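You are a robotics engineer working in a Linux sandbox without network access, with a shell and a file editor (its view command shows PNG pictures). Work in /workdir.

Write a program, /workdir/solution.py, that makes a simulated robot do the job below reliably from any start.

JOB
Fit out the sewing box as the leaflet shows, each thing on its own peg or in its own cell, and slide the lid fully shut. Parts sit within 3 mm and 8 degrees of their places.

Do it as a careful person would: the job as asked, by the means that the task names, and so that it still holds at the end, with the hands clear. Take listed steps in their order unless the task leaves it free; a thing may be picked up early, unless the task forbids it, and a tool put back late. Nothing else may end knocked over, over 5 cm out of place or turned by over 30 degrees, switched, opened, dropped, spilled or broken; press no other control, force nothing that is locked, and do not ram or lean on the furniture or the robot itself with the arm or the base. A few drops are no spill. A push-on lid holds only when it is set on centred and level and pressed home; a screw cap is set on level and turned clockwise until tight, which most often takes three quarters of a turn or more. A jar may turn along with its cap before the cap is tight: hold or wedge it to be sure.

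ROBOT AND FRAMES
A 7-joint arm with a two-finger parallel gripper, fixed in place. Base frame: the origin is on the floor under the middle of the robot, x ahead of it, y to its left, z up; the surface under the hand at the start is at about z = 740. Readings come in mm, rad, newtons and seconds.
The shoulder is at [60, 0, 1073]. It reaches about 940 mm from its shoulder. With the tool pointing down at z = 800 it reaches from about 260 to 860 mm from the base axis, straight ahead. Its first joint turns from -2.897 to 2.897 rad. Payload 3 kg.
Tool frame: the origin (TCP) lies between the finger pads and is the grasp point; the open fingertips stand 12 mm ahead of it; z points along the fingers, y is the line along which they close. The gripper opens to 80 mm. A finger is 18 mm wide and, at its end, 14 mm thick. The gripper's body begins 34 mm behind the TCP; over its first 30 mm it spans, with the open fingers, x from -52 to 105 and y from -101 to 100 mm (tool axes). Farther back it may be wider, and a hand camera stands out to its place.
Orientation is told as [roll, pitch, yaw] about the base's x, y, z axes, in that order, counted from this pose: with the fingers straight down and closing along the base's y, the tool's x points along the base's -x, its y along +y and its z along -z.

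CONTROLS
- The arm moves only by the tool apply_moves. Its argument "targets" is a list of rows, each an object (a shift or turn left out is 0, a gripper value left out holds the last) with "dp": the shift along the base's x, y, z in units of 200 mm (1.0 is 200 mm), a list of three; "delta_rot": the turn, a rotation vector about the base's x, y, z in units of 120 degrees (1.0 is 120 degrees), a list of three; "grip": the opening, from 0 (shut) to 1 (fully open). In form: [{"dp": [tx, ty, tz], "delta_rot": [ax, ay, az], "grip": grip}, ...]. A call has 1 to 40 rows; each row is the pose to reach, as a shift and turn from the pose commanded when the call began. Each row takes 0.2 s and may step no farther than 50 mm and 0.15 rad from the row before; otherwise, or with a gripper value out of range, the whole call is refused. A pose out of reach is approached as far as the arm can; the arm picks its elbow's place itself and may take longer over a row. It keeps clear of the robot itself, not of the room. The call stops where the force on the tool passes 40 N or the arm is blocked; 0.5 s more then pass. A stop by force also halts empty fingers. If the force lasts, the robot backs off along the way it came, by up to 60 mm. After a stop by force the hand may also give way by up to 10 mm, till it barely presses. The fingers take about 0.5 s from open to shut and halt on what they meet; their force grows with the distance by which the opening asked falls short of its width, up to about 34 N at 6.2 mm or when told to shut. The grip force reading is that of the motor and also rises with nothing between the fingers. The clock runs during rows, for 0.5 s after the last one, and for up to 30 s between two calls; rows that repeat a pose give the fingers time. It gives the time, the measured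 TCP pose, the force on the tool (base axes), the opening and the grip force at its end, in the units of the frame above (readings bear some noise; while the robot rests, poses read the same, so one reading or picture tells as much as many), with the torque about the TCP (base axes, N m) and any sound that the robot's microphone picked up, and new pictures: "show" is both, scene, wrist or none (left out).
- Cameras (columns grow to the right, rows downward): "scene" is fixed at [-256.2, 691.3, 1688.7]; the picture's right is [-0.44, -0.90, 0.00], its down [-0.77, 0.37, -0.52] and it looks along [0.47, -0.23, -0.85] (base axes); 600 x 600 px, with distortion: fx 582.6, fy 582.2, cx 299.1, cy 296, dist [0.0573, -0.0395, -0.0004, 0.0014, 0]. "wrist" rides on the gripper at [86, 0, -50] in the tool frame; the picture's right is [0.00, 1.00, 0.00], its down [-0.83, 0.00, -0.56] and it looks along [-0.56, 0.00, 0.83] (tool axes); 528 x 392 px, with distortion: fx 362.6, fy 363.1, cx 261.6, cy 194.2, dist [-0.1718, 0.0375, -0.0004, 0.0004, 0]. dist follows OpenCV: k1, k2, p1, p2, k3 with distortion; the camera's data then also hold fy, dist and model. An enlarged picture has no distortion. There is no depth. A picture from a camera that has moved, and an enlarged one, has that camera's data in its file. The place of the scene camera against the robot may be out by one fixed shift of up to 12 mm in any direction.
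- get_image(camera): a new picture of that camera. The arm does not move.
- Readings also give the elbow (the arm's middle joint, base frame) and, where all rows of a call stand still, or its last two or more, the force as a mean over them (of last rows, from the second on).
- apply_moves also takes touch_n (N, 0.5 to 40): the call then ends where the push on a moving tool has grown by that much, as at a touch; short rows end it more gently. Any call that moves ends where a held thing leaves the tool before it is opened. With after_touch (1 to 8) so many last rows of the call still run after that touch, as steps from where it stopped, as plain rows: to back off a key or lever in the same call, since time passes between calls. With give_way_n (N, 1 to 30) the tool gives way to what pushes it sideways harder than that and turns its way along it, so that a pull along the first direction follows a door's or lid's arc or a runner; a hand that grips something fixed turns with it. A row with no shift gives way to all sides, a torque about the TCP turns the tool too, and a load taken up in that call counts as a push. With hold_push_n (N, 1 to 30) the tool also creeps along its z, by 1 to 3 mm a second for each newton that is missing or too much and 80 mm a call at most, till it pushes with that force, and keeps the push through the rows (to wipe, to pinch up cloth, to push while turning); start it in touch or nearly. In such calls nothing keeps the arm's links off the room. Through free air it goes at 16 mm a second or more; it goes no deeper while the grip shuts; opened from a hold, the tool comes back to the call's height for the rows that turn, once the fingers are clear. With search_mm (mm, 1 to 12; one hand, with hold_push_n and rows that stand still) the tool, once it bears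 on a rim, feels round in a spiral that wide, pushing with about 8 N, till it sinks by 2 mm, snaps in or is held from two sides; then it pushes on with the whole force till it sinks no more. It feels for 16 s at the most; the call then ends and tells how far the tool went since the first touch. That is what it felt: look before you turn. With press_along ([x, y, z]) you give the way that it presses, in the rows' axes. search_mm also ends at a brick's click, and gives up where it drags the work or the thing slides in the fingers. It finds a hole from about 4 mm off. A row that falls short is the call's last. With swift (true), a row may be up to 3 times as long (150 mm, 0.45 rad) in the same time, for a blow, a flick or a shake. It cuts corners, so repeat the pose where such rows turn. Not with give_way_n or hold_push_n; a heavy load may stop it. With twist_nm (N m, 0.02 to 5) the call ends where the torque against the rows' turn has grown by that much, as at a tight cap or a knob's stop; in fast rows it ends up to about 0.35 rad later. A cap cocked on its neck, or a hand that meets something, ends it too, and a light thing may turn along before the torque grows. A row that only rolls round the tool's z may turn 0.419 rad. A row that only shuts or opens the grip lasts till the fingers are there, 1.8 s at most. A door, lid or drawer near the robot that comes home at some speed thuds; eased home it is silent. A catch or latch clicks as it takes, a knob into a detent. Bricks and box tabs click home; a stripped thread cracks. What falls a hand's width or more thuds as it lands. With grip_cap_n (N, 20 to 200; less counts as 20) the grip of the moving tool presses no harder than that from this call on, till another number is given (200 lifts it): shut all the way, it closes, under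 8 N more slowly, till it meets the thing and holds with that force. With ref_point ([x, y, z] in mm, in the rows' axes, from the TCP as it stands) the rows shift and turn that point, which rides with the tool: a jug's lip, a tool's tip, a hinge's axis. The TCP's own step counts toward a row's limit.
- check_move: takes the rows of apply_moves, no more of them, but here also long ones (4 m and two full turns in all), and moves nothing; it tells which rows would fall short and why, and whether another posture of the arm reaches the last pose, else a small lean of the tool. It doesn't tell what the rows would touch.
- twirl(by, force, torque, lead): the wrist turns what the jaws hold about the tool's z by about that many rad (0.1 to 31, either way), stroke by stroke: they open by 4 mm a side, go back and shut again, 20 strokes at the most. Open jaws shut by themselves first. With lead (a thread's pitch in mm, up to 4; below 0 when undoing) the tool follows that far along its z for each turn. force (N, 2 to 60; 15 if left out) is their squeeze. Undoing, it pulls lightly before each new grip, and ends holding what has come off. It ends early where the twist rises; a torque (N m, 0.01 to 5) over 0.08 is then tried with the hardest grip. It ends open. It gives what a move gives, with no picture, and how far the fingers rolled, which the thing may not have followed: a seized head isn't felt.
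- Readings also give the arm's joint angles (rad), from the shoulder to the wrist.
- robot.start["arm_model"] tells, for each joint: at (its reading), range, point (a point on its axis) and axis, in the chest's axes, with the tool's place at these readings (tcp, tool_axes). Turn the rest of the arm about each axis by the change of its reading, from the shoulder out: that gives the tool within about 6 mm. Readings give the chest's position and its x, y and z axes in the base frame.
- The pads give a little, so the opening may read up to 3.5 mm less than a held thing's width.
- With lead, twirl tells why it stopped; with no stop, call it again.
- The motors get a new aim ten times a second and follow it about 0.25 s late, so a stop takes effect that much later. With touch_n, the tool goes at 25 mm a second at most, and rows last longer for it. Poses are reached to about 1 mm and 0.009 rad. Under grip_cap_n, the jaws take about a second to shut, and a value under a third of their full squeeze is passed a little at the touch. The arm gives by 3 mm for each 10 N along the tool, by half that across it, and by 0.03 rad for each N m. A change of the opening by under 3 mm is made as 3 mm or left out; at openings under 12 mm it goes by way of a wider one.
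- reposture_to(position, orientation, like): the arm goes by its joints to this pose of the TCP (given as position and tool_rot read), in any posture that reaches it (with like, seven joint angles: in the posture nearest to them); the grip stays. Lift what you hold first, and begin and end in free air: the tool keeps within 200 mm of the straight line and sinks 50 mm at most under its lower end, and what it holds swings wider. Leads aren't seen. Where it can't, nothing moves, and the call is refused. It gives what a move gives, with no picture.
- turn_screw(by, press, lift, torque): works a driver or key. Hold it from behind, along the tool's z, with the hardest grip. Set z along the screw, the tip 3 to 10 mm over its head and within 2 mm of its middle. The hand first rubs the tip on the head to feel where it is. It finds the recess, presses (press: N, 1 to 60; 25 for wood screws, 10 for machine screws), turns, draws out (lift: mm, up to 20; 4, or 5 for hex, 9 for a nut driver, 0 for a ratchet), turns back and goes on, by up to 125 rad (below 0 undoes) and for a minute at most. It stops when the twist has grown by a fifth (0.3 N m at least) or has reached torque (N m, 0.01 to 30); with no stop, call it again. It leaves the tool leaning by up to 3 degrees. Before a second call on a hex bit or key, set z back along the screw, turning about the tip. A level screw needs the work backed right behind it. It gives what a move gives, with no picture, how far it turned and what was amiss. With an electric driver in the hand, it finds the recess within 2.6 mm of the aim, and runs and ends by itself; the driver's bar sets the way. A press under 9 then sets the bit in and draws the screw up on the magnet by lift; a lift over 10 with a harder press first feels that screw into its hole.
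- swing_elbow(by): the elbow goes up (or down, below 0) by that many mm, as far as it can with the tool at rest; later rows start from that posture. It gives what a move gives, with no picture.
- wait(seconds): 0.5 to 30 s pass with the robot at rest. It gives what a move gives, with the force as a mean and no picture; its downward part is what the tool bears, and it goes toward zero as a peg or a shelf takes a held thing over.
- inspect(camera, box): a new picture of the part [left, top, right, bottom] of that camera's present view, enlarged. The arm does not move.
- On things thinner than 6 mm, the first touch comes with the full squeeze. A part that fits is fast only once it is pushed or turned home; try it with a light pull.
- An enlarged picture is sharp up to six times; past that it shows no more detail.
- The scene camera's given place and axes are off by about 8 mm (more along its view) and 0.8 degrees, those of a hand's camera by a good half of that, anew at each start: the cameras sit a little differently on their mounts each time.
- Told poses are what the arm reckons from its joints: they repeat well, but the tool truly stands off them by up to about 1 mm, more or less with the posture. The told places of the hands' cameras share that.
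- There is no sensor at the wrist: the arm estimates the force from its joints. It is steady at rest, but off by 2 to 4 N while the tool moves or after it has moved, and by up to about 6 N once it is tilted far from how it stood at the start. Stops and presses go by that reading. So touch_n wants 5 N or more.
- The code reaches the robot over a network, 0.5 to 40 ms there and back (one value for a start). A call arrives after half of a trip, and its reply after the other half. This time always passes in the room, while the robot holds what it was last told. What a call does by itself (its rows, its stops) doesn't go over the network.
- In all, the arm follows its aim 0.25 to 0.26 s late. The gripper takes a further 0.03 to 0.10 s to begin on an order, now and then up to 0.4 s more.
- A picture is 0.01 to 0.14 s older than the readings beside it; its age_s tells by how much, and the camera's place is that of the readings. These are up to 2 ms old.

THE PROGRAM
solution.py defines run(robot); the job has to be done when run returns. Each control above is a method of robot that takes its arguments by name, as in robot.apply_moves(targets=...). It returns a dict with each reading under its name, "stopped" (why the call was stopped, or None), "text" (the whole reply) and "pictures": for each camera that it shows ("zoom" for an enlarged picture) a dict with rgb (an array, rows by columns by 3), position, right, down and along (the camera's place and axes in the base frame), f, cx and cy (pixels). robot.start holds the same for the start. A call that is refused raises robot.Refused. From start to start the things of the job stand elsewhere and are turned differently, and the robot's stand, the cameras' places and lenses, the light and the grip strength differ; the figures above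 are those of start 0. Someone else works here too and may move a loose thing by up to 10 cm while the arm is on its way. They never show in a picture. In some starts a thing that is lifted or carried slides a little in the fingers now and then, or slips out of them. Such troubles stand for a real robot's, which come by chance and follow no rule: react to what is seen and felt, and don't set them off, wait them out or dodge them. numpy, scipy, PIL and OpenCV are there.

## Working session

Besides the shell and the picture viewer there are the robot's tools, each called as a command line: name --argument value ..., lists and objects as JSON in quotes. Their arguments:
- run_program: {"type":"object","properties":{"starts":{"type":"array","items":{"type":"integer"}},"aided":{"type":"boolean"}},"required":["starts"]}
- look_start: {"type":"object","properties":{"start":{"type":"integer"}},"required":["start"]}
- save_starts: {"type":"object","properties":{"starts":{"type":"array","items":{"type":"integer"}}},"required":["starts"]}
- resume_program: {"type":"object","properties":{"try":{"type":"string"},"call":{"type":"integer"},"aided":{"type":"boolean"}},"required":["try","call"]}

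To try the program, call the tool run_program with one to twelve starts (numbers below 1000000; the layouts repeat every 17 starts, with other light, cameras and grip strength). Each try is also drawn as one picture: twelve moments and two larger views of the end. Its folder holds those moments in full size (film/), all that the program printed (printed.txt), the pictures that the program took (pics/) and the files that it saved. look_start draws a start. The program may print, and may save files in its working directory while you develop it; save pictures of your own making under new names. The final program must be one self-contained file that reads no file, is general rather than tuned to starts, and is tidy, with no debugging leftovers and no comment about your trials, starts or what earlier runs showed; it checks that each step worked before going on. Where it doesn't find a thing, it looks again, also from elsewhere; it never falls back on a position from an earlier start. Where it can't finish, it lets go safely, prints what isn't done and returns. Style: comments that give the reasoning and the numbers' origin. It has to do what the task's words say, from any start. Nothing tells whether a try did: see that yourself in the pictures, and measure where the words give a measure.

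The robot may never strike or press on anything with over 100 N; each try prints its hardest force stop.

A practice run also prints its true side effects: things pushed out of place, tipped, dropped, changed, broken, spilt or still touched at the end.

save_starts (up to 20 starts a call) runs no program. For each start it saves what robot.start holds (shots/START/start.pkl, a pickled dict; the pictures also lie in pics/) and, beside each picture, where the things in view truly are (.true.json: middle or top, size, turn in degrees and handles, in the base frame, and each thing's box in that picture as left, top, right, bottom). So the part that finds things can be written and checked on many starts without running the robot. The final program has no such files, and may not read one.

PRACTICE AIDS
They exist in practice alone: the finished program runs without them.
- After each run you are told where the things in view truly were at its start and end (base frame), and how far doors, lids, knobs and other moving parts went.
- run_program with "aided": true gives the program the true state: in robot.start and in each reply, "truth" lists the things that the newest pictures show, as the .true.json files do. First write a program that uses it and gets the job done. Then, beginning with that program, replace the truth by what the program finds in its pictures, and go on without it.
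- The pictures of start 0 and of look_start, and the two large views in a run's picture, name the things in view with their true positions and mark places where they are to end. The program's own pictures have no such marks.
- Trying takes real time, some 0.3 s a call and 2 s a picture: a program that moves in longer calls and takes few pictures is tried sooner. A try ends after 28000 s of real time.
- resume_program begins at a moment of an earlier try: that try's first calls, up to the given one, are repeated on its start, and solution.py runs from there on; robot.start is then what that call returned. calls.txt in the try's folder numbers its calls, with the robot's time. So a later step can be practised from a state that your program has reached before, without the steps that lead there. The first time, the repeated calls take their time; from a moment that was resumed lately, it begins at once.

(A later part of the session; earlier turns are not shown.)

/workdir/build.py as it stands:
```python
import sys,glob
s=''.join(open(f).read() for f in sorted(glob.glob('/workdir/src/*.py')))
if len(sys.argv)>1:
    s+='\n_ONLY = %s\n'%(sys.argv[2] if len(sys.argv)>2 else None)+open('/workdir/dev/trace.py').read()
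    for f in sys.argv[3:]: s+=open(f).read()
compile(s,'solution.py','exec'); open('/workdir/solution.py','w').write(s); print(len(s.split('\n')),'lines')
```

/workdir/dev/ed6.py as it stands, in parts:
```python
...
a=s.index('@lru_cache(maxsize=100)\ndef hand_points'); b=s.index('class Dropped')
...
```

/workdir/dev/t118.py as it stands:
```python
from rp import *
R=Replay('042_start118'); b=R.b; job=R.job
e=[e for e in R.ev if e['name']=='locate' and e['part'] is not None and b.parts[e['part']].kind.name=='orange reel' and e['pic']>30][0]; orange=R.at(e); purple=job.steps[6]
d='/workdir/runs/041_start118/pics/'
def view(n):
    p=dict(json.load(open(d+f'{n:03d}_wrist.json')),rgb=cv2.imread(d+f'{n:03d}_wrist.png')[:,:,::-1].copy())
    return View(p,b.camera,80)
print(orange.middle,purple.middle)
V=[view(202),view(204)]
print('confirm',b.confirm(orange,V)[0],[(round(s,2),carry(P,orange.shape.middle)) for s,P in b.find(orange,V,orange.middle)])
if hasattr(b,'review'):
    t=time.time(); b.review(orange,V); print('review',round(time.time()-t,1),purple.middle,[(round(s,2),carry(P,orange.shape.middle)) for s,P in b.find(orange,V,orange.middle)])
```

```bash
cd /workdir && python3 build.py && awk 'length>120' solution.py; python3 dev/unused.py; wc -l solution.py; tail -60 solution.py; cd dev && OMP_NUM_THREADS=1 timeout 280 python3 t118.py | tail
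```

```text
2523 lines
def run 2512
2522 solution.py
                        return
                self.draw_lid_out()
                self.arm.rise(45)
                self.set_down(lid, None if watch else plan)

    def shut_lid(self):
        """Move the lid until a look shows it shut; False if that doesn't come about."""
        self.failed, pushed_from = [], np.inf
        for _ in range(14):
            views = self.measure_lid()
            if not views:
                return False
            depth = self.lid_depth()
            if depth > GROOVE_LENGTH - 1.2:
                return True
            # A lid that a push hasn't moved is against a stop, and more would only shove the box.
            # The depth can read 2 mm short; past the end wall's face, 4 mm before it, only the end is left.
            if abs(depth - pushed_from) < 1.5:
                return depth > GROOVE_LENGTH - 3.5
            if depth == 0:
                self.fetch_lid(views)
                pushed_from = np.inf
            elif self.push_lid():
                pushed_from = depth
        return False

    # ---- the whole

    def work(self):
        """Do all steps; tells whether the lid is shut.  It stays off while a part is seen to be astray."""
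        self.bench.take_stock()
        for part in self.steps:
            self.install(part)
        self.recheck()
        return not any(ASTRAY < part.errors()[0] < np.inf for part in self.steps) and self.shut_lid()

    def retire(self):
        """Put down what is still held, and take the hand clear."""
        arm, bench = self.arm, self.bench
        with self.carrying():
            if bench.held:
                with contextlib.suppress(Stuck):
                    self.set_down(bench.held)
            if bench.held:
                arm.feel(shift(z=TABLE - arm.aim[2, 3]) @ arm.aim)
                self.let_go(OPEN)
        arm.go(raised(arm.aim, TABLE + 220))


def run(robot):
    job, shut = Job(robot), False
    try:
        shut = job.work()
    except (Stuck, robot.Refused) as trouble:
        print("Stopped:", trouble)
    with contextlib.suppress(robot.Refused):
        job.retire()
    undone = [f"the {part.kind.name} is not seen in its place" for part in job.steps if not part.is_home()]
    undone += ["the lid is not shut"] * (not shut)
    print("Not done: " + "; ".join(undone) if undone else "Done: all parts are in place and the lid is shut.")
[761.29 477.04 751.52] [787.17 451.77 750.87]
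confirm 0.0 [(np.float64(0.09), array([791.99, 465.44, 798.34]))]
review 0.7 [797.37 430.03 751.99] [(np.float64(0.65), array([791.28, 461.54, 751.28]))]
```

```bash
cd /workdir && cp -r src src_043 && cp solution.py final_043.py
```

```text
(no output)
```

run_program --starts '[123,124,125,126,127,128,129,130,131,132,133,134]' --aided false

```text
start 123: the program ran to its end; ended at 939 s after 464 calls; force stops 0; side effects: none; picture: runs/043_start123/film.png
truly, at the start (base frame, mm): walnut sewing box middle [460.0, 460.0, 778.0], turned -45.0 degrees; long divider middle [223.0, 644.0, 772.0], turned 45.0 degrees; short divider middle [257.0, 610.0, 772.0], turned 45.0 degrees; short divider middle [292.0, 575.0, 772.0], turned 45.0 degrees; pink silk reel middle [586.0, 340.0, 766.0], turned 42.0 degrees; orange silk reel middle [666.0, 410.0, 757.0], turned -121.0 degrees; green silk reel middle [757.0, 330.0, 757.0], turned -98.0 degrees; purple silk reel middle [834.0, 349.0, 757.0], turned 65.0 degrees; brass thimble middle [750.0, 271.0, 759.0], turned -30.0 degrees; bobbin block middle [201.0, 486.0, 763.0], turned -92.0 degrees; cream bobbin middle [503.0, 289.0, 755.0], turned -111.0 degrees; cream bobbin middle [421.0, 170.0, 755.0], turned -162.0 degrees; cream bobbin middle [564.0, 103.0, 755.0], turned -159.0 degrees; cream bobbin middle [503.0, 19.0, 749.0], turned -51.0 degrees; round tape measure middle [512.0, 137.0, 758.0], turned -109.0 degrees; clear sliding lid middle [333.0, 329.0, 760.0], turned -45.0 degrees
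truly, at the end (base frame, mm): walnut sewing box middle [461.0, 460.0, 778.0], turned -45.0 degrees; long divider middle [470.0, 469.0, 771.0], turned -45.0 degrees; short divider middle [415.0, 467.0, 771.0], turned 45.0 degrees; short divider middle [468.0, 415.0, 771.0], turned 45.0 degrees; pink silk reel middle [432.0, 550.0, 771.0], turned 162.0 degrees; orange silk reel middle [461.0, 520.0, 771.0], turned -107.0 degrees; green silk reel middle [491.0, 490.0, 771.0], turned -52.0 degrees; purple silk reel middle [521.0, 460.0, 771.0], turned -12.0 degrees; brass thimble middle [550.0, 430.0, 780.0], turned 17.0 degrees; bobbin block middle [442.0, 439.0, 768.0], turned 134.0 degrees; cream bobbin middle [467.0, 441.0, 778.0], turned 97.0 degrees; cream bobbin middle [418.0, 437.0, 778.0], turned 151.0 degrees; cream bobbin middle [445.0, 463.0, 778.0], turned -174.0 degrees; cream bobbin middle [439.0, 414.0, 778.0], turned 51.0 degrees; red pincushion middle [389.0, 492.0, 772.0], turned 6.0 degrees; round tape measure middle [495.0, 387.0, 763.0], turned -45.0 degrees
Done: all parts are in place and the lid is shut.

start 124: the program ran to its end; ended at 995 s after 443 calls; force stops 0; side effects: none; picture: runs/043_start124/film.png
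truly, at the start (base frame, mm): walnut sewing box middle [385.0, 606.0, 778.0], turned -53.0 degrees; long divider middle [117.0, 750.0, 772.0], turned 45.0 degrees; short divider middle [151.0, 716.0, 772.0], turned 45.0 degrees; short divider middle [186.0, 681.0, 772.0], turned 45.0 degrees; pink silk reel middle [633.0, 357.0, 766.0], turned 124.0 degrees; orange silk reel middle [599.0, 500.0, 752.0], turned 139.0 degrees; green silk reel middle [424.0, 426.0, 766.0], turned -123.0 degrees; purple silk reel middle [486.0, 407.0, 766.0], turned -97.0 degrees; brass thimble middle [688.0, 466.0, 750.0], turned 80.0 degrees; bobbin block middle [134.0, 579.0, 763.0], turned -126.0 degrees; cream bobbin middle [270.0, 272.0, 755.0], turned -120.0 degrees; cream bobbin middle [407.0, 376.0, 755.0], turned -18.0 degrees; cream bobbin middle [328.0, 226.0, 755.0], turned -127.0 degrees; cream bobbin middle [338.0, 337.0, 755.0], turned -65.0 degrees; red pincushion middle [10.0, 552.0, 767.0], turned -98.0 degrees; round tape measure middle [425.0, 250.0, 758.0], turned 148.0 degrees
truly, at the end (base frame, mm): walnut sewing box middle [382.0, 607.0, 778.0], turned -53.0 degrees; long divider middle [392.0, 614.0, 771.0], turned -53.0 degrees; short divider middle [338.0, 620.0, 771.0], turned -143.0 degrees; short divider middle [382.0, 561.0, 771.0], turned 37.0 degrees; pink silk reel middle [367.0, 700.0, 771.0], turned 71.0 degrees; orange silk reel middle [392.0, 666.0, 771.0], turned -87.0 degrees; green silk reel middle [417.0, 632.0, 771.0], turned -160.0 degrees; purple silk reel middle [442.0, 599.0, 771.0], turned -134.0 degrees; brass thimble middle [467.0, 565.0, 780.0], turned 41.0 degrees; bobbin block middle [359.0, 590.0, 768.0], turned -55.0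 degrees; cream bobbin middle [352.0, 566.0, 778.0], turned -161.0 degrees; cream bobbin middle [384.0, 588.0, 778.0], turned 33.0 degrees; cream bobbin middle [366.0, 613.0, 778.0], turned 129.0 degrees; cream bobbin middle [335.0, 592.0, 778.0], turned -151.0 degrees; red pincushion middle [315.0, 650.0, 772.0], turned -1.0 degrees; round tape measure middle [404.0, 531.0, 763.0], turned -53.0 degrees
Done: all parts are in place and the lid is shut.

start 125: the program ran to its end; ended at 1231 s after 579 calls; force stops 0; side effects: none; picture: runs/043_start125/film.png
truly, at the start (base frame, mm): walnut sewing box middle [460.0, 531.0, 778.0], turned -45.0 degrees; long divider middle [175.0, 781.0, 752.0], turned 6.0 degrees; short divider middle [257.0, 681.0, 772.0], turned 45.0 degrees; short divider middle [292.0, 646.0, 772.0], turned 45.0 degrees; pink silk reel middle [735.0, 451.0, 757.0], turned -24.0 degrees; orange silk reel middle [545.0, 621.0, 757.0], turned -156.0 degrees; green silk reel middle [596.0, 582.0, 757.0], turned 91.0 degrees; purple silk reel middle [813.0, 456.0, 757.0], turned -83.0 degrees; brass thimble middle [773.0, 315.0, 748.0], turned -100.0 degrees; bobbin block middle [146.0, 462.0, 763.0], turned -134.0 degrees; cream bobbin middle [530.0, 132.0, 755.0], turned -101.0 degrees; cream bobbin middle [479.0, 214.0, 755.0], turned -133.0 degrees; cream bobbin middle [380.0, 243.0, 755.0], turned -43.0 degrees; cream bobbin middle [455.0, 129.0, 749.0], turned -40.0 degrees; red pincushion middle [17.0, 721.0, 758.0], turned 11.0 degrees; round tape measure middle [586.0, 152.0, 758.0], turned 131.0 degrees
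truly, at the end (base frame, mm): walnut sewing box middle [460.0, 532.0, 778.0], turned -45.0 degrees; long divider middle [468.0, 541.0, 771.0], turned -45.0 degrees; short divider middle [414.0, 539.0, 771.0], turned 45.0 degrees; short divider middle [466.0, 487.0, 771.0], turned 45.0 degrees; pink silk reel middle [431.0, 622.0, 771.0], turned 51.0 degrees; orange silk reel middle [461.0, 592.0, 771.0], turned 132.0 degrees; green silk reel middle [490.0, 563.0, 771.0], turned 106.0 degrees; purple silk reel middle [520.0, 533.0, 771.0], turned -83.0 degrees; brass thimble middle [549.0, 504.0, 780.0], turned 17.0 degrees; bobbin block middle [441.0, 514.0, 768.0], turned 136.0 degrees; cream bobbin middle [417.0, 511.0, 778.0], turned -117.0 degrees; cream bobbin middle [465.0, 517.0, 778.0], turned -71.0 degrees; cream bobbin middle [443.0, 538.0, 778.0], turned -86.0 degrees; cream bobbin middle [439.0, 489.0, 778.0], turned -47.0 degrees; red pincushion middle [388.0, 567.0, 772.0], turned 77.0 degrees; round tape measure middle [493.0, 460.0, 763.0], turned -45.0 degrees
Done: all parts are in place and the lid is shut.

start 126: the program ran to its end; ended at 1004 s after 495 calls; force stops 0; side effects: none; picture: runs/043_start126/film.png
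truly, at the start (base frame, mm): walnut sewing box middle [814.0, 121.0, 778.0], turned -93.0 degrees; long divider middle [785.0, 401.0, 766.0], turned -89.0 degrees; short divider middle [713.0, 400.0, 772.0], turned 0.0 degrees; short divider middle [713.0, 350.0, 772.0], turned 0.0 degrees; pink silk reel middle [900.0, -99.0, 757.0], turned 61.0 degrees; orange silk reel middle [800.0, -195.0, 766.0], turned -55.0 degrees; green silk reel middle [816.0, -56.0, 766.0], turned -139.0 degrees; purple silk reel middle [755.0, -71.0, 766.0], turned 156.0 degrees; brass thimble middle [862.0, -38.0, 750.0], turned 130.0 degrees; bobbin block middle [505.0, 357.0, 763.0], turned -14.0 degrees; cream bobbin middle [550.0, -218.0, 750.0], turned -154.0 degrees; cream bobbin middle [509.0, -93.0, 755.0], turned -137.0 degrees; cream bobbin middle [570.0, -102.0, 755.0], turned -87.0 degrees; cream bobbin middle [470.0, -3.0, 751.0], turned 39.0 degrees; red pincushion middle [645.0, 493.0, 767.0], turned -176.0 degrees; round tape measure middle [474.0, -153.0, 757.0], turned 168.0 degrees
truly, at the end (base frame, mm): walnut sewing box middle [815.0, 122.0, 778.0], turned -93.0 degrees; long divider middle [827.0, 121.0, 771.0], turned -93.0 degrees; short divider middle [785.0, 86.0, 771.0], turned -3.0 degrees; short divider middle [789.0, 160.0, 771.0], turned 177.0 degrees; pink silk reel middle [862.0, 203.0, 771.0], turned 88.0 degrees; orange silk reel middle [860.0, 162.0, 771.0], turned -88.0 degrees; green silk reel middle [858.0, 120.0, 771.0], turned 173.0 degrees; purple silk reel middle [856.0, 78.0, 771.0], turned 33.0 degrees; brass thimble middle [854.0, 35.0, 780.0], turned 168.0 degrees; bobbin block middle [788.0, 124.0, 768.0], turned -93.0 degrees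; cream bobbin middle [768.0, 109.0, 778.0], turned -79.0 degrees; cream bobbin middle [806.0, 108.0, 778.0], turned -67.0 degrees; cream bobbin middle [807.0, 138.0, 778.0], turned -107.0 degrees; cream bobbin middle [769.0, 140.0, 778.0], turned -50.0 degrees; red pincushion middle [791.0, 198.0, 772.0], turned -78.0 degrees; round tape measure middle [784.0, 49.0, 763.0], turned -92.0 degrees
Done: all parts are in place and the lid is shut.

start 127: the program ran to its end; ended at 1086 s after 513 calls; force stops 0; side effects: none; picture: runs/043_start127/film.png
truly, at the start (base frame, mm): walnut sewing box middle [390.0, 602.0, 778.0], turned -45.0 degrees; long divider middle [243.0, 829.0, 766.0], turned -50.0 degrees; short divider middle [186.0, 752.0, 772.0], turned 45.0 degrees; short divider middle [221.0, 716.0, 772.0], turned 45.0 degrees; pink silk reel middle [606.0, 453.0, 766.0], turned 179.0 degrees; orange silk reel middle [556.0, 414.0, 766.0], turned -93.0 degrees; green silk reel middle [720.0, 388.0, 752.0], turned -135.0 degrees; purple silk reel middle [628.0, 547.0, 752.0], turned -42.0 degrees; brass thimble middle [719.0, 507.0, 750.0], turned -84.0 degrees; bobbin block middle [148.0, 605.0, 763.0], turned -108.0 degrees; cream bobbin middle [273.0, 323.0, 751.0], turned 131.0 degrees; cream bobbin middle [455.0, 453.0, 755.0], turned 93.0 degrees; cream bobbin middle [382.0, 365.0, 755.0], turned 58.0 degrees; cream bobbin middle [324.0, 259.0, 749.0], turned -36.0 degrees; red pincushion middle [17.0, 758.0, 764.0], turned 74.0 degrees; round tape measure middle [430.0, 337.0, 758.0], turned -34.0 degrees
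truly, at the end (base frame, mm): walnut sewing box middle [388.0, 603.0, 778.0], turned -45.0 degrees; long divider middle [397.0, 613.0, 771.0], turned -45.0 degrees; short divider middle [342.0, 611.0, 771.0], turned -135.0 degrees; short divider middle [395.0, 558.0, 771.0], turned -135.0 degrees; pink silk reel middle [359.0, 693.0, 771.0], turned 104.0 degrees; orange silk reel middle [389.0, 664.0, 771.0], turned -124.0 degrees; green silk reel middle [419.0, 634.0, 771.0], turned 163.0 degrees; purple silk reel middle [448.0, 604.0, 771.0], turned 153.0 degrees; brass thimble middle [478.0, 575.0, 780.0], turned -85.0 degrees; bobbin block middle [369.0, 585.0, 768.0], turned 135.0 degrees; cream bobbin middle [345.0, 582.0, 778.0], turned 37.0 degrees; cream bobbin middle [394.0, 587.0, 778.0], turned -16.0 degrees; cream bobbin middle [372.0, 609.0, 778.0], turned -3.0 degrees; cream bobbin middle [367.0, 560.0, 778.0], turned -160.0 degrees; red pincushion middle [316.0, 637.0, 772.0], turned 1.0 degrees; round tape measure middle [422.0, 532.0, 763.0], turned -44.0 degrees
Done: all parts are in place and the lid is shut.

start 128: the program ran to its end; ended at 875 s after 428 calls; force stops 0; side effects: none; picture: runs/043_start128/film.png
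truly, at the start (base frame, mm): walnut sewing box middle [460.0, 531.0, 778.0], turned -45.0 degrees; long divider middle [157.0, 780.0, 757.0], turned -123.0 degrees; short divider middle [257.0, 681.0, 772.0], turned 45.0 degrees; short divider middle [292.0, 646.0, 772.0], turned 45.0 degrees; pink silk reel middle [754.0, 344.0, 766.0], turned 14.0 degrees; orange silk reel middle [561.0, 368.0, 766.0], turned -146.0 degrees; green silk reel middle [780.0, 412.0, 757.0], turned -48.0 degrees; purple silk reel middle [731.0, 439.0, 757.0], turned 109.0 degrees; brass thimble middle [612.0, 419.0, 759.0], turned -15.0 degrees; bobbin block middle [220.0, 535.0, 763.0], turned -29.0 degrees; cream bobbin middle [462.0, 240.0, 755.0], turned -38.0 degrees; cream bobbin middle [429.0, 162.0, 746.0], turned 28.0 degrees; cream bobbin middle [536.0, 331.0, 755.0], turned 81.0 degrees; cream bobbin middle [530.0, 75.0, 746.0], turned 162.0 degrees; red pincushion middle [-3.0, 688.0, 758.0], turned -54.0 degrees; round tape measure middle [384.0, 227.0, 758.0], turned 133.0 degrees
truly, at the end (base frame, mm): walnut sewing box middle [461.0, 531.0, 778.0], turned -45.0 degrees; long divider middle [470.0, 540.0, 771.0], turned -45.0 degrees; short divider middle [415.0, 538.0, 771.0], turned -135.0 degrees; short divider middle [468.0, 486.0, 771.0], turned 45.0 degrees; pink silk reel middle [431.0, 621.0, 771.0], turned 29.0 degrees; orange silk reel middle [461.0, 591.0, 771.0], turned 125.0 degrees; green silk reel middle [491.0, 562.0, 771.0], turned -3.0 degrees; purple silk reel middle [521.0, 533.0, 771.0], turned 154.0 degrees; brass thimble middle [550.0, 503.0, 780.0], turned -90.0 degrees; bobbin block middle [441.0, 512.0, 768.0], turned -44.0 degrees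; cream bobbin middle [465.0, 514.0, 778.0], turned 34.0 degrees; cream bobbin middle [416.0, 509.0, 778.0], turned 42.0 degrees; cream bobbin middle [443.0, 537.0, 778.0], turned 65.0 degrees; cream bobbin middle [438.0, 487.0, 778.0], turned 87.0 degrees; red pincushion middle [388.0, 564.0, 772.0], turned 41.0 degrees; round tape measure middle [495.0, 459.0, 763.0], turned -44.0 degrees
Done: all parts are in place and the lid is shut.

start 129: the program ran to its end; ended at 949 s after 452 calls; force stops 0; side effects: none; picture: runs/043_start129/film.png
truly, at the start (base frame, mm): walnut sewing box middle [460.0, 531.0, 778.0], turned -45.0 degrees; long divider middle [226.0, 795.0, 766.0], turned 25.0 degrees; short divider middle [257.0, 681.0, 772.0], turned 45.0 degrees; short divider middle [292.0, 646.0, 772.0], turned 45.0 degrees; pink silk reel middle [729.0, 387.0, 766.0], turned -77.0 degrees; orange silk reel middle [712.0, 449.0, 752.0], turned -53.0 degrees; green silk reel middle [637.0, 377.0, 766.0], turned 162.0 degrees; purple silk reel middle [779.0, 457.0, 757.0], turned -176.0 degrees; brass thimble middle [662.0, 462.0, 759.0], turned -45.0 degrees; bobbin block middle [217.0, 592.0, 763.0], turned -140.0 degrees; cream bobbin middle [442.0, 153.0, 751.0], turned 157.0 degrees; cream bobbin middle [542.0, 334.0, 755.0], turned -50.0 degrees; cream bobbin middle [490.0, 182.0, 755.0], turned 154.0 degrees; cream bobbin middle [509.0, 99.0, 755.0], turned 124.0 degrees; red pincushion middle [69.0, 626.0, 767.0], turned -166.0 degrees; round tape measure middle [448.0, 238.0, 758.0], turned -94.0 degrees
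truly, at the end (base frame, mm): walnut sewing box middle [460.0, 533.0, 778.0], turned -45.0 degrees; long divider middle [468.0, 542.0, 771.0], turned -45.0 degrees; short divider middle [414.0, 540.0, 771.0], turned 45.0 degrees; short divider middle [466.0, 488.0, 771.0], turned 45.0 degrees; pink silk reel middle [430.0, 622.0, 771.0], turned 43.0 degrees; orange silk reel middle [460.0, 593.0, 771.0], turned 145.0 degrees; green silk reel middle [490.0, 563.0, 771.0], turned 87.0 degrees; purple silk reel middle [520.0, 533.0, 771.0], turned -177.0 degrees; brass thimble middle [549.0, 503.0, 780.0], turned -166.0 degrees; bobbin block middle [441.0, 513.0, 768.0], turned 136.0 degrees; cream bobbin middle [439.0, 488.0, 778.0], turned 127.0 degrees; cream bobbin middle [443.0, 537.0, 778.0], turned -95.0 degrees; cream bobbin middle [465.0, 516.0, 778.0], turned -147.0 degrees; cream bobbin middle [416.0, 510.0, 778.0], turned 25.0 degrees; red pincushion middle [386.0, 566.0, 772.0], turned 79.0 degrees; round tape measure middle [494.0, 461.0, 763.0], turned -45.0 degrees
Done: all parts are in place and the lid is shut.

start 130: the program ran to its end; ended at 1024 s after 485 calls; force stops 0; side effects: none; picture: runs/043_start130/film.png
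truly, at the start (base frame, mm): walnut sewing box middle [390.0, 611.0, 778.0], turned -45.0 degrees; long divider middle [152.0, 794.0, 772.0], turned 45.0 degrees; short divider middle [186.0, 760.0, 772.0], turned 45.0 degrees; short divider middle [222.0, 725.0, 772.0], turned 45.0 degrees; pink silk reel middle [575.0, 556.0, 766.0], turned 80.0 degrees; orange silk reel middle [743.0, 437.0, 752.0], turned 127.0 degrees; green silk reel middle [555.0, 493.0, 766.0], turned -168.0 degrees; purple silk reel middle [523.0, 657.0, 752.0], turned -51.0 degrees; brass thimble middle [623.0, 509.0, 759.0], turned -54.0 degrees; bobbin block middle [142.0, 602.0, 763.0], turned -80.0 degrees; cream bobbin middle [513.0, 382.0, 755.0], turned 141.0 degrees; cream bobbin middle [367.0, 344.0, 755.0], turned -91.0 degrees; cream bobbin middle [423.0, 225.0, 755.0], turned 126.0 degrees; cream bobbin middle [243.0, 348.0, 746.0], turned -15.0 degrees; red pincushion middle [26.0, 783.0, 763.0], turned -102.0 degrees; round tape measure middle [478.0, 171.0, 755.0], turned -89.0 degrees
truly, at the end (base frame, mm): walnut sewing box middle [389.0, 612.0, 778.0], turned -45.0 degrees; long divider middle [398.0, 621.0, 771.0], turned -45.0 degrees; short divider middle [396.0, 567.0, 771.0], turned 45.0 degrees; short divider middle [344.0, 620.0, 771.0], turned 45.0 degrees; pink silk reel middle [360.0, 702.0, 771.0], turned 80.0 degrees; orange silk reel middle [390.0, 673.0, 771.0], turned -12.0 degrees; green silk reel middle [420.0, 643.0, 771.0], turned 147.0 degrees; purple silk reel middle [449.0, 613.0, 771.0], turned 30.0 degrees; brass thimble middle [479.0, 583.0, 780.0], turned -54.0 degrees; bobbin block middle [369.0, 594.0, 768.0], turned 133.0 degrees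; cream bobbin middle [372.0, 618.0, 778.0], turned -119.0 degrees; cream bobbin middle [345.0, 592.0, 778.0], turned -143.0 degrees; cream bobbin middle [394.0, 595.0, 778.0], turned -148.0 degrees; cream bobbin middle [366.0, 569.0, 778.0], turned -32.0 degrees; red pincushion middle [317.0, 645.0, 772.0], turned -7.0 degrees; round tape measure middle [423.0, 540.0, 763.0], turned -44.0 degrees
Done: all parts are in place and the lid is shut.

start 131: the program ran to its end; ended at 934 s after 446 calls; force stops 0; side effects: none; picture: runs/043_start131/film.png
truly, at the start (base frame, mm): walnut sewing box middle [496.0, 496.0, 778.0], turned -45.0 degrees; long divider middle [228.0, 758.0, 764.0], turned 177.0 degrees; short divider middle [292.0, 646.0, 772.0], turned 45.0 degrees; short divider middle [327.0, 610.0, 772.0], turned 45.0 degrees; pink silk reel middle [636.0, 333.0, 766.0], turned 134.0 degrees; orange silk reel middle [671.0, 436.0, 766.0], turned -87.0 degrees; green silk reel middle [587.0, 380.0, 766.0], turned -47.0 degrees; purple silk reel middle [787.0, 429.0, 757.0], turned -81.0 degrees; brass thimble middle [834.0, 271.0, 750.0], turned 111.0 degrees; bobbin block middle [257.0, 541.0, 763.0], turned -47.0 degrees; cream bobbin middle [593.0, 124.0, 755.0], turned 151.0 degrees; cream bobbin middle [513.0, 303.0, 755.0], turned -3.0 degrees; cream bobbin middle [486.0, 172.0, 755.0], turned 88.0 degrees; cream bobbin middle [476.0, 252.0, 755.0], turned -19.0 degrees; red pincushion middle [131.0, 651.0, 765.0], turned 167.0 degrees; round tape measure middle [525.0, 99.0, 758.0], turned -126.0 degrees
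truly, at the end (base frame, mm): walnut sewing box middle [494.0, 497.0, 778.0], turned -45.0 degrees; long divider middle [503.0, 506.0, 771.0], turned -45.0 degrees; short divider middle [501.0, 452.0, 771.0], turned 45.0 degrees; short divider middle [449.0, 504.0, 771.0], turned 45.0 degrees; pink silk reel middle [465.0, 587.0, 771.0], turned 44.0 degrees; orange silk reel middle [495.0, 557.0, 771.0], turned -12.0 degrees; green silk reel middle [525.0, 527.0, 771.0], turned -107.0 degrees; purple silk reel middle [554.0, 498.0, 771.0], turned -80.0 degrees; brass thimble middle [584.0, 467.0, 780.0], turned 26.0 degrees; bobbin block middle [475.0, 478.0, 768.0], turned -43.0 degrees; cream bobbin middle [500.0, 482.0, 778.0], turned -147.0 degrees; cream bobbin middle [451.0, 474.0, 778.0], turned -58.0 degrees; cream bobbin middle [477.0, 503.0, 778.0], turned 72.0 degrees; cream bobbin middle [474.0, 453.0, 778.0], turned -88.0 degrees; red pincushion middle [422.0, 530.0, 772.0], turned -155.0 degrees; round tape measure middle [528.0, 425.0, 763.0], turned -44.0 degrees
Done: all parts are in place and the lid is shut.

start 132: the program ran to its end; ended at 887 s after 437 calls; force stops 0; side effects: none; picture: runs/043_start132/film.png
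truly, at the start (base frame, mm): walnut sewing box middle [460.0, 531.0, 778.0], turned -45.0 degrees; long divider middle [222.0, 756.0, 766.0], turned 25.0 degrees; short divider middle [257.0, 681.0, 772.0], turned 45.0 degrees; short divider middle [292.0, 646.0, 772.0], turned 45.0 degrees; pink silk reel middle [615.0, 427.0, 766.0], turned 89.0 degrees; orange silk reel middle [756.0, 329.0, 766.0], turned 73.0 degrees; green silk reel middle [772.0, 476.0, 757.0], turned 152.0 degrees; purple silk reel middle [633.0, 550.0, 757.0], turned -106.0 degrees; brass thimble middle [807.0, 390.0, 750.0], turned 121.0 degrees; bobbin block middle [192.0, 571.0, 763.0], turned 88.0 degrees; cream bobbin middle [555.0, 155.0, 755.0], turned -81.0 degrees; cream bobbin middle [366.0, 219.0, 746.0], turned 15.0 degrees; cream bobbin middle [515.0, 297.0, 755.0], turned 112.0 degrees; red pincushion middle [35.0, 606.0, 767.0], turned 134.0 degrees; round tape measure middle [489.0, 218.0, 758.0], turned -8.0 degrees; clear sliding lid middle [333.0, 400.0, 760.0], turned -45.0 degrees
truly, at the end (base frame, mm): walnut sewing box middle [457.0, 531.0, 778.0], turned -46.0 degrees; long divider middle [466.0, 540.0, 771.0], turned -46.0 degrees; short divider middle [464.0, 486.0, 771.0], turned 45.0 degrees; short divider middle [412.0, 539.0, 771.0], turned 44.0 degrees; pink silk reel middle [429.0, 622.0, 771.0], turned -2.0 degrees; orange silk reel middle [459.0, 592.0, 771.0], turned 3.0 degrees; green silk reel middle [488.0, 562.0, 771.0], turned 136.0 degrees; purple silk reel middle [517.0, 532.0, 771.0], turned -91.0 degrees; brass thimble middle [547.0, 501.0, 780.0], turned 120.0 degrees; bobbin block middle [437.0, 512.0, 768.0], turned -46.0 degrees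; cream bobbin middle [440.0, 536.0, 778.0], turned 70.0 degrees; cream bobbin middle [412.0, 510.0, 778.0], turned 29.0 degrees; cream bobbin middle [434.0, 488.0, 778.0], turned -99.0 degrees; cream bobbin middle [461.0, 513.0, 778.0], turned -173.0 degrees; red pincushion middle [384.0, 566.0, 772.0], turned -22.0 degrees; round tape measure middle [490.0, 458.0, 763.0], turned -46.0 degrees
Done: all parts are in place and the lid is shut.

start 133: the program ran to its end; ended at 982 s after 454 calls; force stops 0; side effects: none; picture: runs/043_start133/film.png
truly, at the start (base frame, mm): walnut sewing box middle [425.0, 566.0, 778.0], turned -45.0 degrees; long divider middle [152.0, 788.0, 766.0], turned -171.0 degrees; short divider middle [221.0, 716.0, 772.0], turned 45.0 degrees; short divider middle [257.0, 681.0, 772.0], turned 45.0 degrees; pink silk reel middle [521.0, 429.0, 766.0], turned -116.0 degrees; orange silk reel middle [758.0, 410.0, 752.0], turned -45.0 degrees; green silk reel middle [676.0, 404.0, 766.0], turned -144.0 degrees; purple silk reel middle [469.0, 679.0, 757.0], turned 30.0 degrees; brass thimble middle [622.0, 549.0, 750.0], turned -72.0 degrees; bobbin block middle [203.0, 598.0, 763.0], turned -93.0 degrees; cream bobbin middle [435.0, 257.0, 755.0], turned -123.0 degrees; cream bobbin middle [361.0, 298.0, 755.0], turned 70.0 degrees; cream bobbin middle [445.0, 373.0, 755.0], turned -13.0 degrees; cream bobbin middle [379.0, 259.0, 755.0], turned -100.0 degrees; red pincushion middle [-19.0, 653.0, 763.0], turned -52.0 degrees; round tape measure middle [497.0, 116.0, 755.0], turned -166.0 degrees
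truly, at the end (base frame, mm): walnut sewing box middle [423.0, 567.0, 778.0], turned -45.0 degrees; long divider middle [432.0, 576.0, 771.0], turned -45.0 degrees; short divider middle [430.0, 521.0, 771.0], turned 45.0 degrees; short divider middle [378.0, 574.0, 771.0], turned 45.0 degrees; pink silk reel middle [394.0, 657.0, 771.0], turned -162.0 degrees; orange silk reel middle [424.0, 627.0, 771.0], turned 101.0 degrees; green silk reel middle [453.0, 597.0, 771.0], turned -114.0 degrees; purple silk reel middle [483.0, 567.0, 771.0], turned 44.0 degrees; brass thimble middle [512.0, 537.0, 780.0], turned -117.0 degrees; bobbin block middle [403.0, 547.0, 768.0], turned 134.0 degrees; cream bobbin middle [406.0, 571.0, 778.0], turned -154.0 degrees; cream bobbin middle [379.0, 545.0, 778.0], turned -18.0 degrees; cream bobbin middle [400.0, 523.0, 778.0], turned -101.0 degrees; cream bobbin middle [427.0, 549.0, 778.0], turned 20.0 degrees; red pincushion middle [351.0, 600.0, 772.0], turned -21.0 degrees; round tape measure middle [458.0, 495.0, 763.0], turned -44.0 degrees
Done: all parts are in place and the lid is shut.

start 134: the program ran to its end; ended at 895 s after 403 calls; force stops 0; side effects: none; picture: runs/043_start134/film.png
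truly, at the start (base frame, mm): walnut sewing box middle [651.0, 50.0, 778.0], turned -90.0 degrees; long divider middle [690.0, 333.0, 766.0], turned 92.0 degrees; short divider middle [613.0, 300.0, 772.0], turned 0.0 degrees; short divider middle [613.0, 250.0, 772.0], turned 0.0 degrees; pink silk reel middle [712.0, -107.0, 766.0], turned 49.0 degrees; orange silk reel middle [774.0, -33.0, 757.0], turned -168.0 degrees; green silk reel middle [776.0, -153.0, 757.0], turned -105.0 degrees; purple silk reel middle [850.0, -238.0, 757.0], turned 136.0 degrees; brass thimble middle [735.0, -233.0, 759.0], turned 36.0 degrees; bobbin block middle [410.0, 244.0, 763.0], turned -47.0 degrees; cream bobbin middle [462.0, -241.0, 755.0], turned 95.0 degrees; cream bobbin middle [499.0, -199.0, 755.0], turned 17.0 degrees; cream bobbin middle [426.0, -216.0, 755.0], turned -80.0 degrees; cream bobbin middle [458.0, -295.0, 755.0], turned -132.0 degrees; red pincushion middle [472.0, 330.0, 767.0], turned 7.0 degrees; round tape measure middle [380.0, -321.0, 755.0], turned -57.0 degrees
truly, at the end (base frame, mm): walnut sewing box middle [650.0, 53.0, 778.0], turned -90.0 degrees; long divider middle [663.0, 52.0, 771.0], turned -90.0 degrees; short divider middle [622.0, 16.0, 771.0], turned 0.0 degrees; short divider middle [623.0, 90.0, 771.0], turned 0.0 degrees; pink silk reel middle [694.0, 137.0, 771.0], turned 153.0 degrees; orange silk reel middle [693.0, 95.0, 771.0], turned -153.0 degrees; green silk reel middle [694.0, 53.0, 771.0], turned -90.0 degrees; purple silk reel middle [693.0, 11.0, 771.0], turned 121.0 degrees; brass thimble middle [693.0, -32.0, 780.0], turned -39.0 degrees; bobbin block middle [624.0, 53.0, 768.0], turned -89.0 degrees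; cream bobbin middle [605.0, 38.0, 778.0], turned 68.0 degrees; cream bobbin middle [643.0, 38.0, 778.0], turned 75.0 degrees; cream bobbin middle [643.0, 69.0, 778.0], turned -109.0 degrees; cream bobbin middle [605.0, 68.0, 778.0], turned -173.0 degrees; red pincushion middle [624.0, 127.0, 772.0], turned 157.0 degrees; round tape measure middle [624.0, -22.0, 763.0], turned -90.0 degrees
Done: all parts are in place and the lid is shut.
```

```bash
cd /workdir && ls runs/043_start125 runs/043_start125/film && cat runs/043_start125/printed.txt && python3 -c "
from PIL import Image
print(Image.open('runs/043_start125/film.png').size)" && head -5 runs/043_start125/calls.txt && cat dev/pm.py
```

```text
runs/043_start125:
calls.txt
film
film.png
pics
printed.txt
solution.py

runs/043_start125/film:
00_0s.png
01_23s.png
02_95s.png
03_132s.png
04_192s.png
05_271s.png
06_344s.png
07_512s.png
08_646s.png
09_814s.png
10_1116s.png
11_1231s.png
Done: all parts are in place and the lid is shut.
(1280, 1000)
1 3.0 s apply_moves
2 3.0 s get_image
3 5.4 s apply_moves
4 5.4 s get_image
5 7.8 s apply_moves
import sys,glob,cv2,numpy as np
d='/workdir/runs/'+sys.argv[1]; t0,t1=float(sys.argv[2]),float(sys.argv[3]); w=int(sys.argv[4]) if len(sys.argv)>4 else 264
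T={int(l.split()[0]):float(l.split()[1]) for l in open(d+'/calls.txt')}
ims=[]
for f in sorted(glob.glob(d+'/pics/*.png'),key=lambda f:int(f.split('/')[-1].split('_')[0])):
    n=int(f.split('/')[-1].split('_')[0])
    if n and t0<=T.get(n,1e9)<=t1:
        im=cv2.resize(cv2.imread(f),(w,w*3//4),interpolation=cv2.INTER_AREA); cv2.putText(im,f"{n} {T[n]:.0f}s",(2,14),0,0.5,(0,255,255),1); ims.append(im)
k=1600//w
while len(ims)%k: ims.append(ims[0]*0)
cv2.imwrite('/workdir/v/a.png',np.vstack([np.hstack(ims[i:i+k]) for i in range(0,len(ims),k)])); print(len(ims))
```

View /workdir/runs/043_start125/film.png

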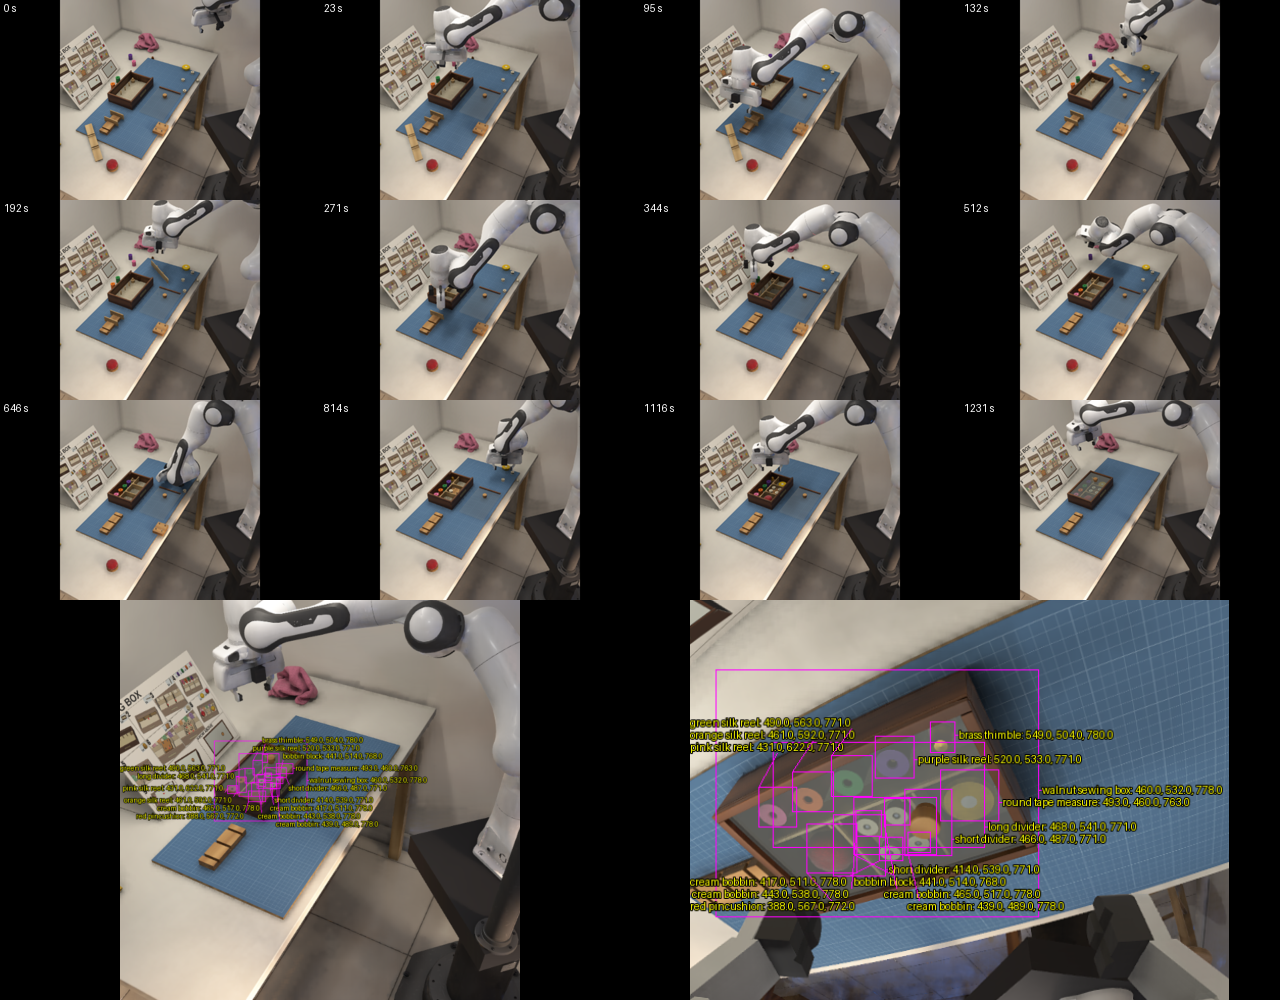

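```bash
cd /workdir && python3 dev/pm.py 043_start125 790 1130 160
```

```text
50
```

View /workdir/v/a.png

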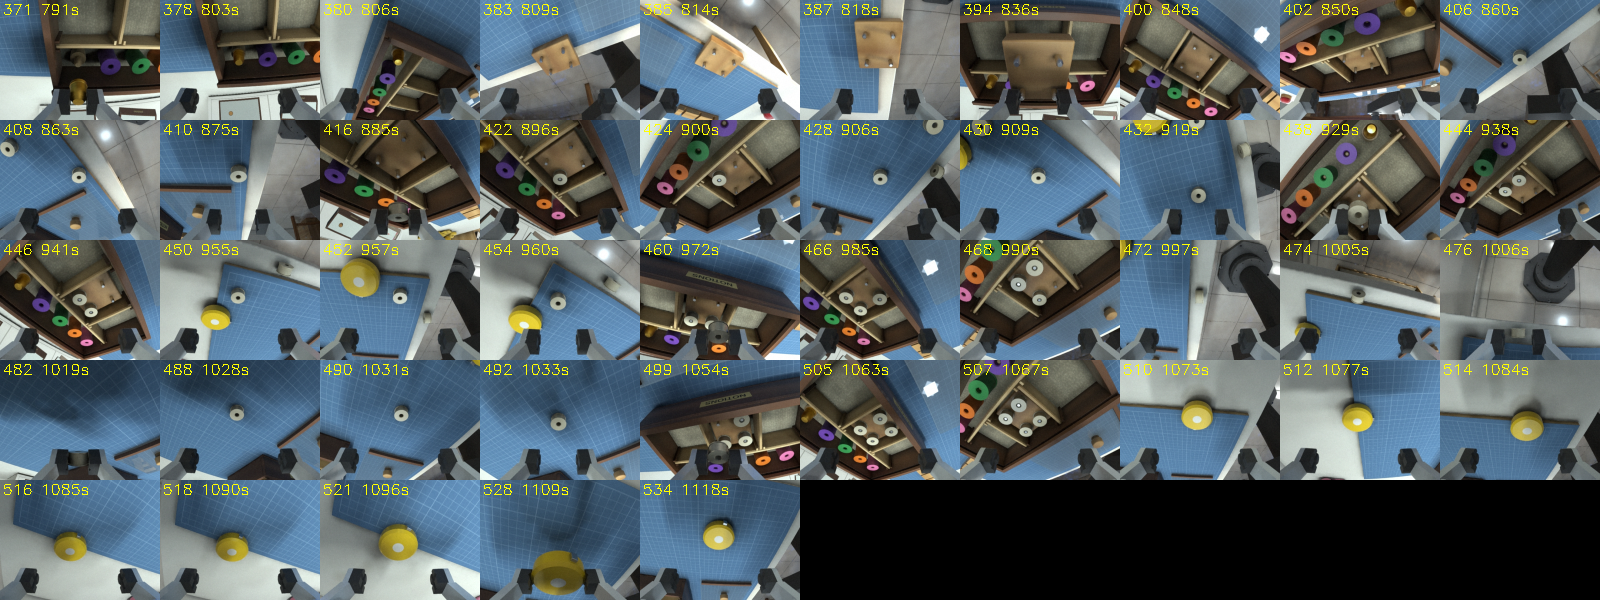

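```bash
cd /workdir && cat > dev/lastpics.py <<'EOF'
import sys,glob,cv2,numpy as np
ims=[]
for d in sorted(glob.glob('/workdir/runs/'+sys.argv[1])):
    fs=sorted([f for f in glob.glob(d+'/pics/*wrist.png')],key=lambda f:int(f.split('/')[-1].split('_')[0]))
    im=cv2.resize(cv2.imread(fs[-1]),(400,297),interpolation=cv2.INTER_AREA)
    cv2.putText(im,d.split('start')[-1],(2,16),0,0.6,(0,255,255),2); ims.append(im)
while len(ims)%4: ims.append(ims[0]*0)
cv2.imwrite('/workdir/v/a.png',np.vstack([np.hstack(ims[i:i+4]) for i in range(0,len(ims),4)]))
EOF
python3 dev/lastpics.py '043_*'
```

```text
(no output)
```

View /workdir/v/a.png

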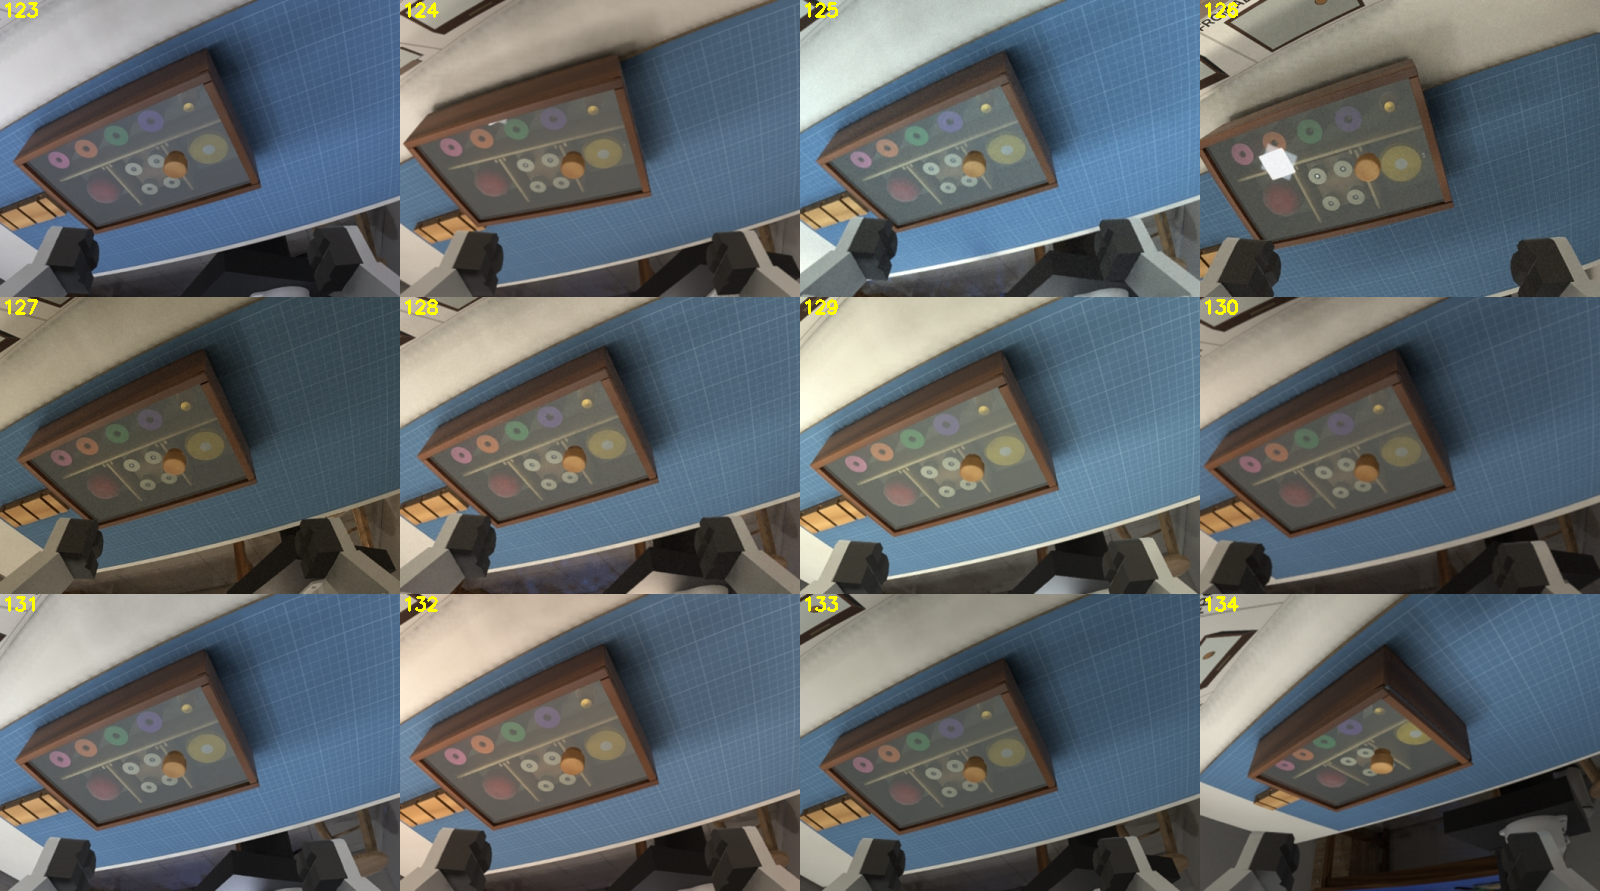

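```bash
cd /workdir && cat dev/trueoff.py; ls runs/043_start123/pics | head -5; ls runs | tail -3; grep -n -i "trial\|start [0-9]\|earlier\|debug\|TODO\|practice\|runs\b" solution.py; grep -n "open(\|import " solution.py
```

```text
# true offsets of the parts from their seats in the box frame, from the last truth in the trace
import sys,glob,pickle,numpy as np
from lib import *
exec(src('z'))
for d in sorted(glob.glob('/workdir/runs/'+sys.argv[1])):
    S=pickle.load(open(d+'/trace.pkl','rb'))
    e=[e for e in S['events'] if e['name']=='recheck']
    if not e: continue
    T=e[-1]['truth']; box=[t for t in T if 'sewing box' in t['name']][0]
    B=shift(*box['centre'])@turn(Z,box['yaw']); out=[]
    for key,xy in (('block',(0,CELL_Y)),('tape',(CELL_X,CELL_Y)),('cushion',(-CELL_X,CELL_Y))):
        for t in T:
            if key in t['name']: out.append(f"{key} {carry(inv(B),np.array(t['centre']))[:2]-xy} {wrap(t['yaw']-box['yaw']):.0f}")
    print(d.split('/')[-1],' | '.join(out))
000_scene.json
000_scene.png
000_wrist.json
000_wrist.png
002_wrist.json
043_start132
043_start133
043_start134
252:        # A turned body's contour runs where its surface is edge-on to the eye.
657:    The lever runs from the point that the thing turns about to its middle."""
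1345:        since the arm runs on for a quarter of a second after a touch."""
2405:        earlier, watch = watch, bench.clear_watch()
2406:        if arm.stalled or norm(bench.box_shift(earlier, watch)) > 3:
12:import contextlib
13:import itertools
14:from functools import cached_property, lru_cache
16:import cv2
17:import numpy as np
18:from numpy.linalg import inv, norm
19:from scipy.spatial.transform import Rotation
```

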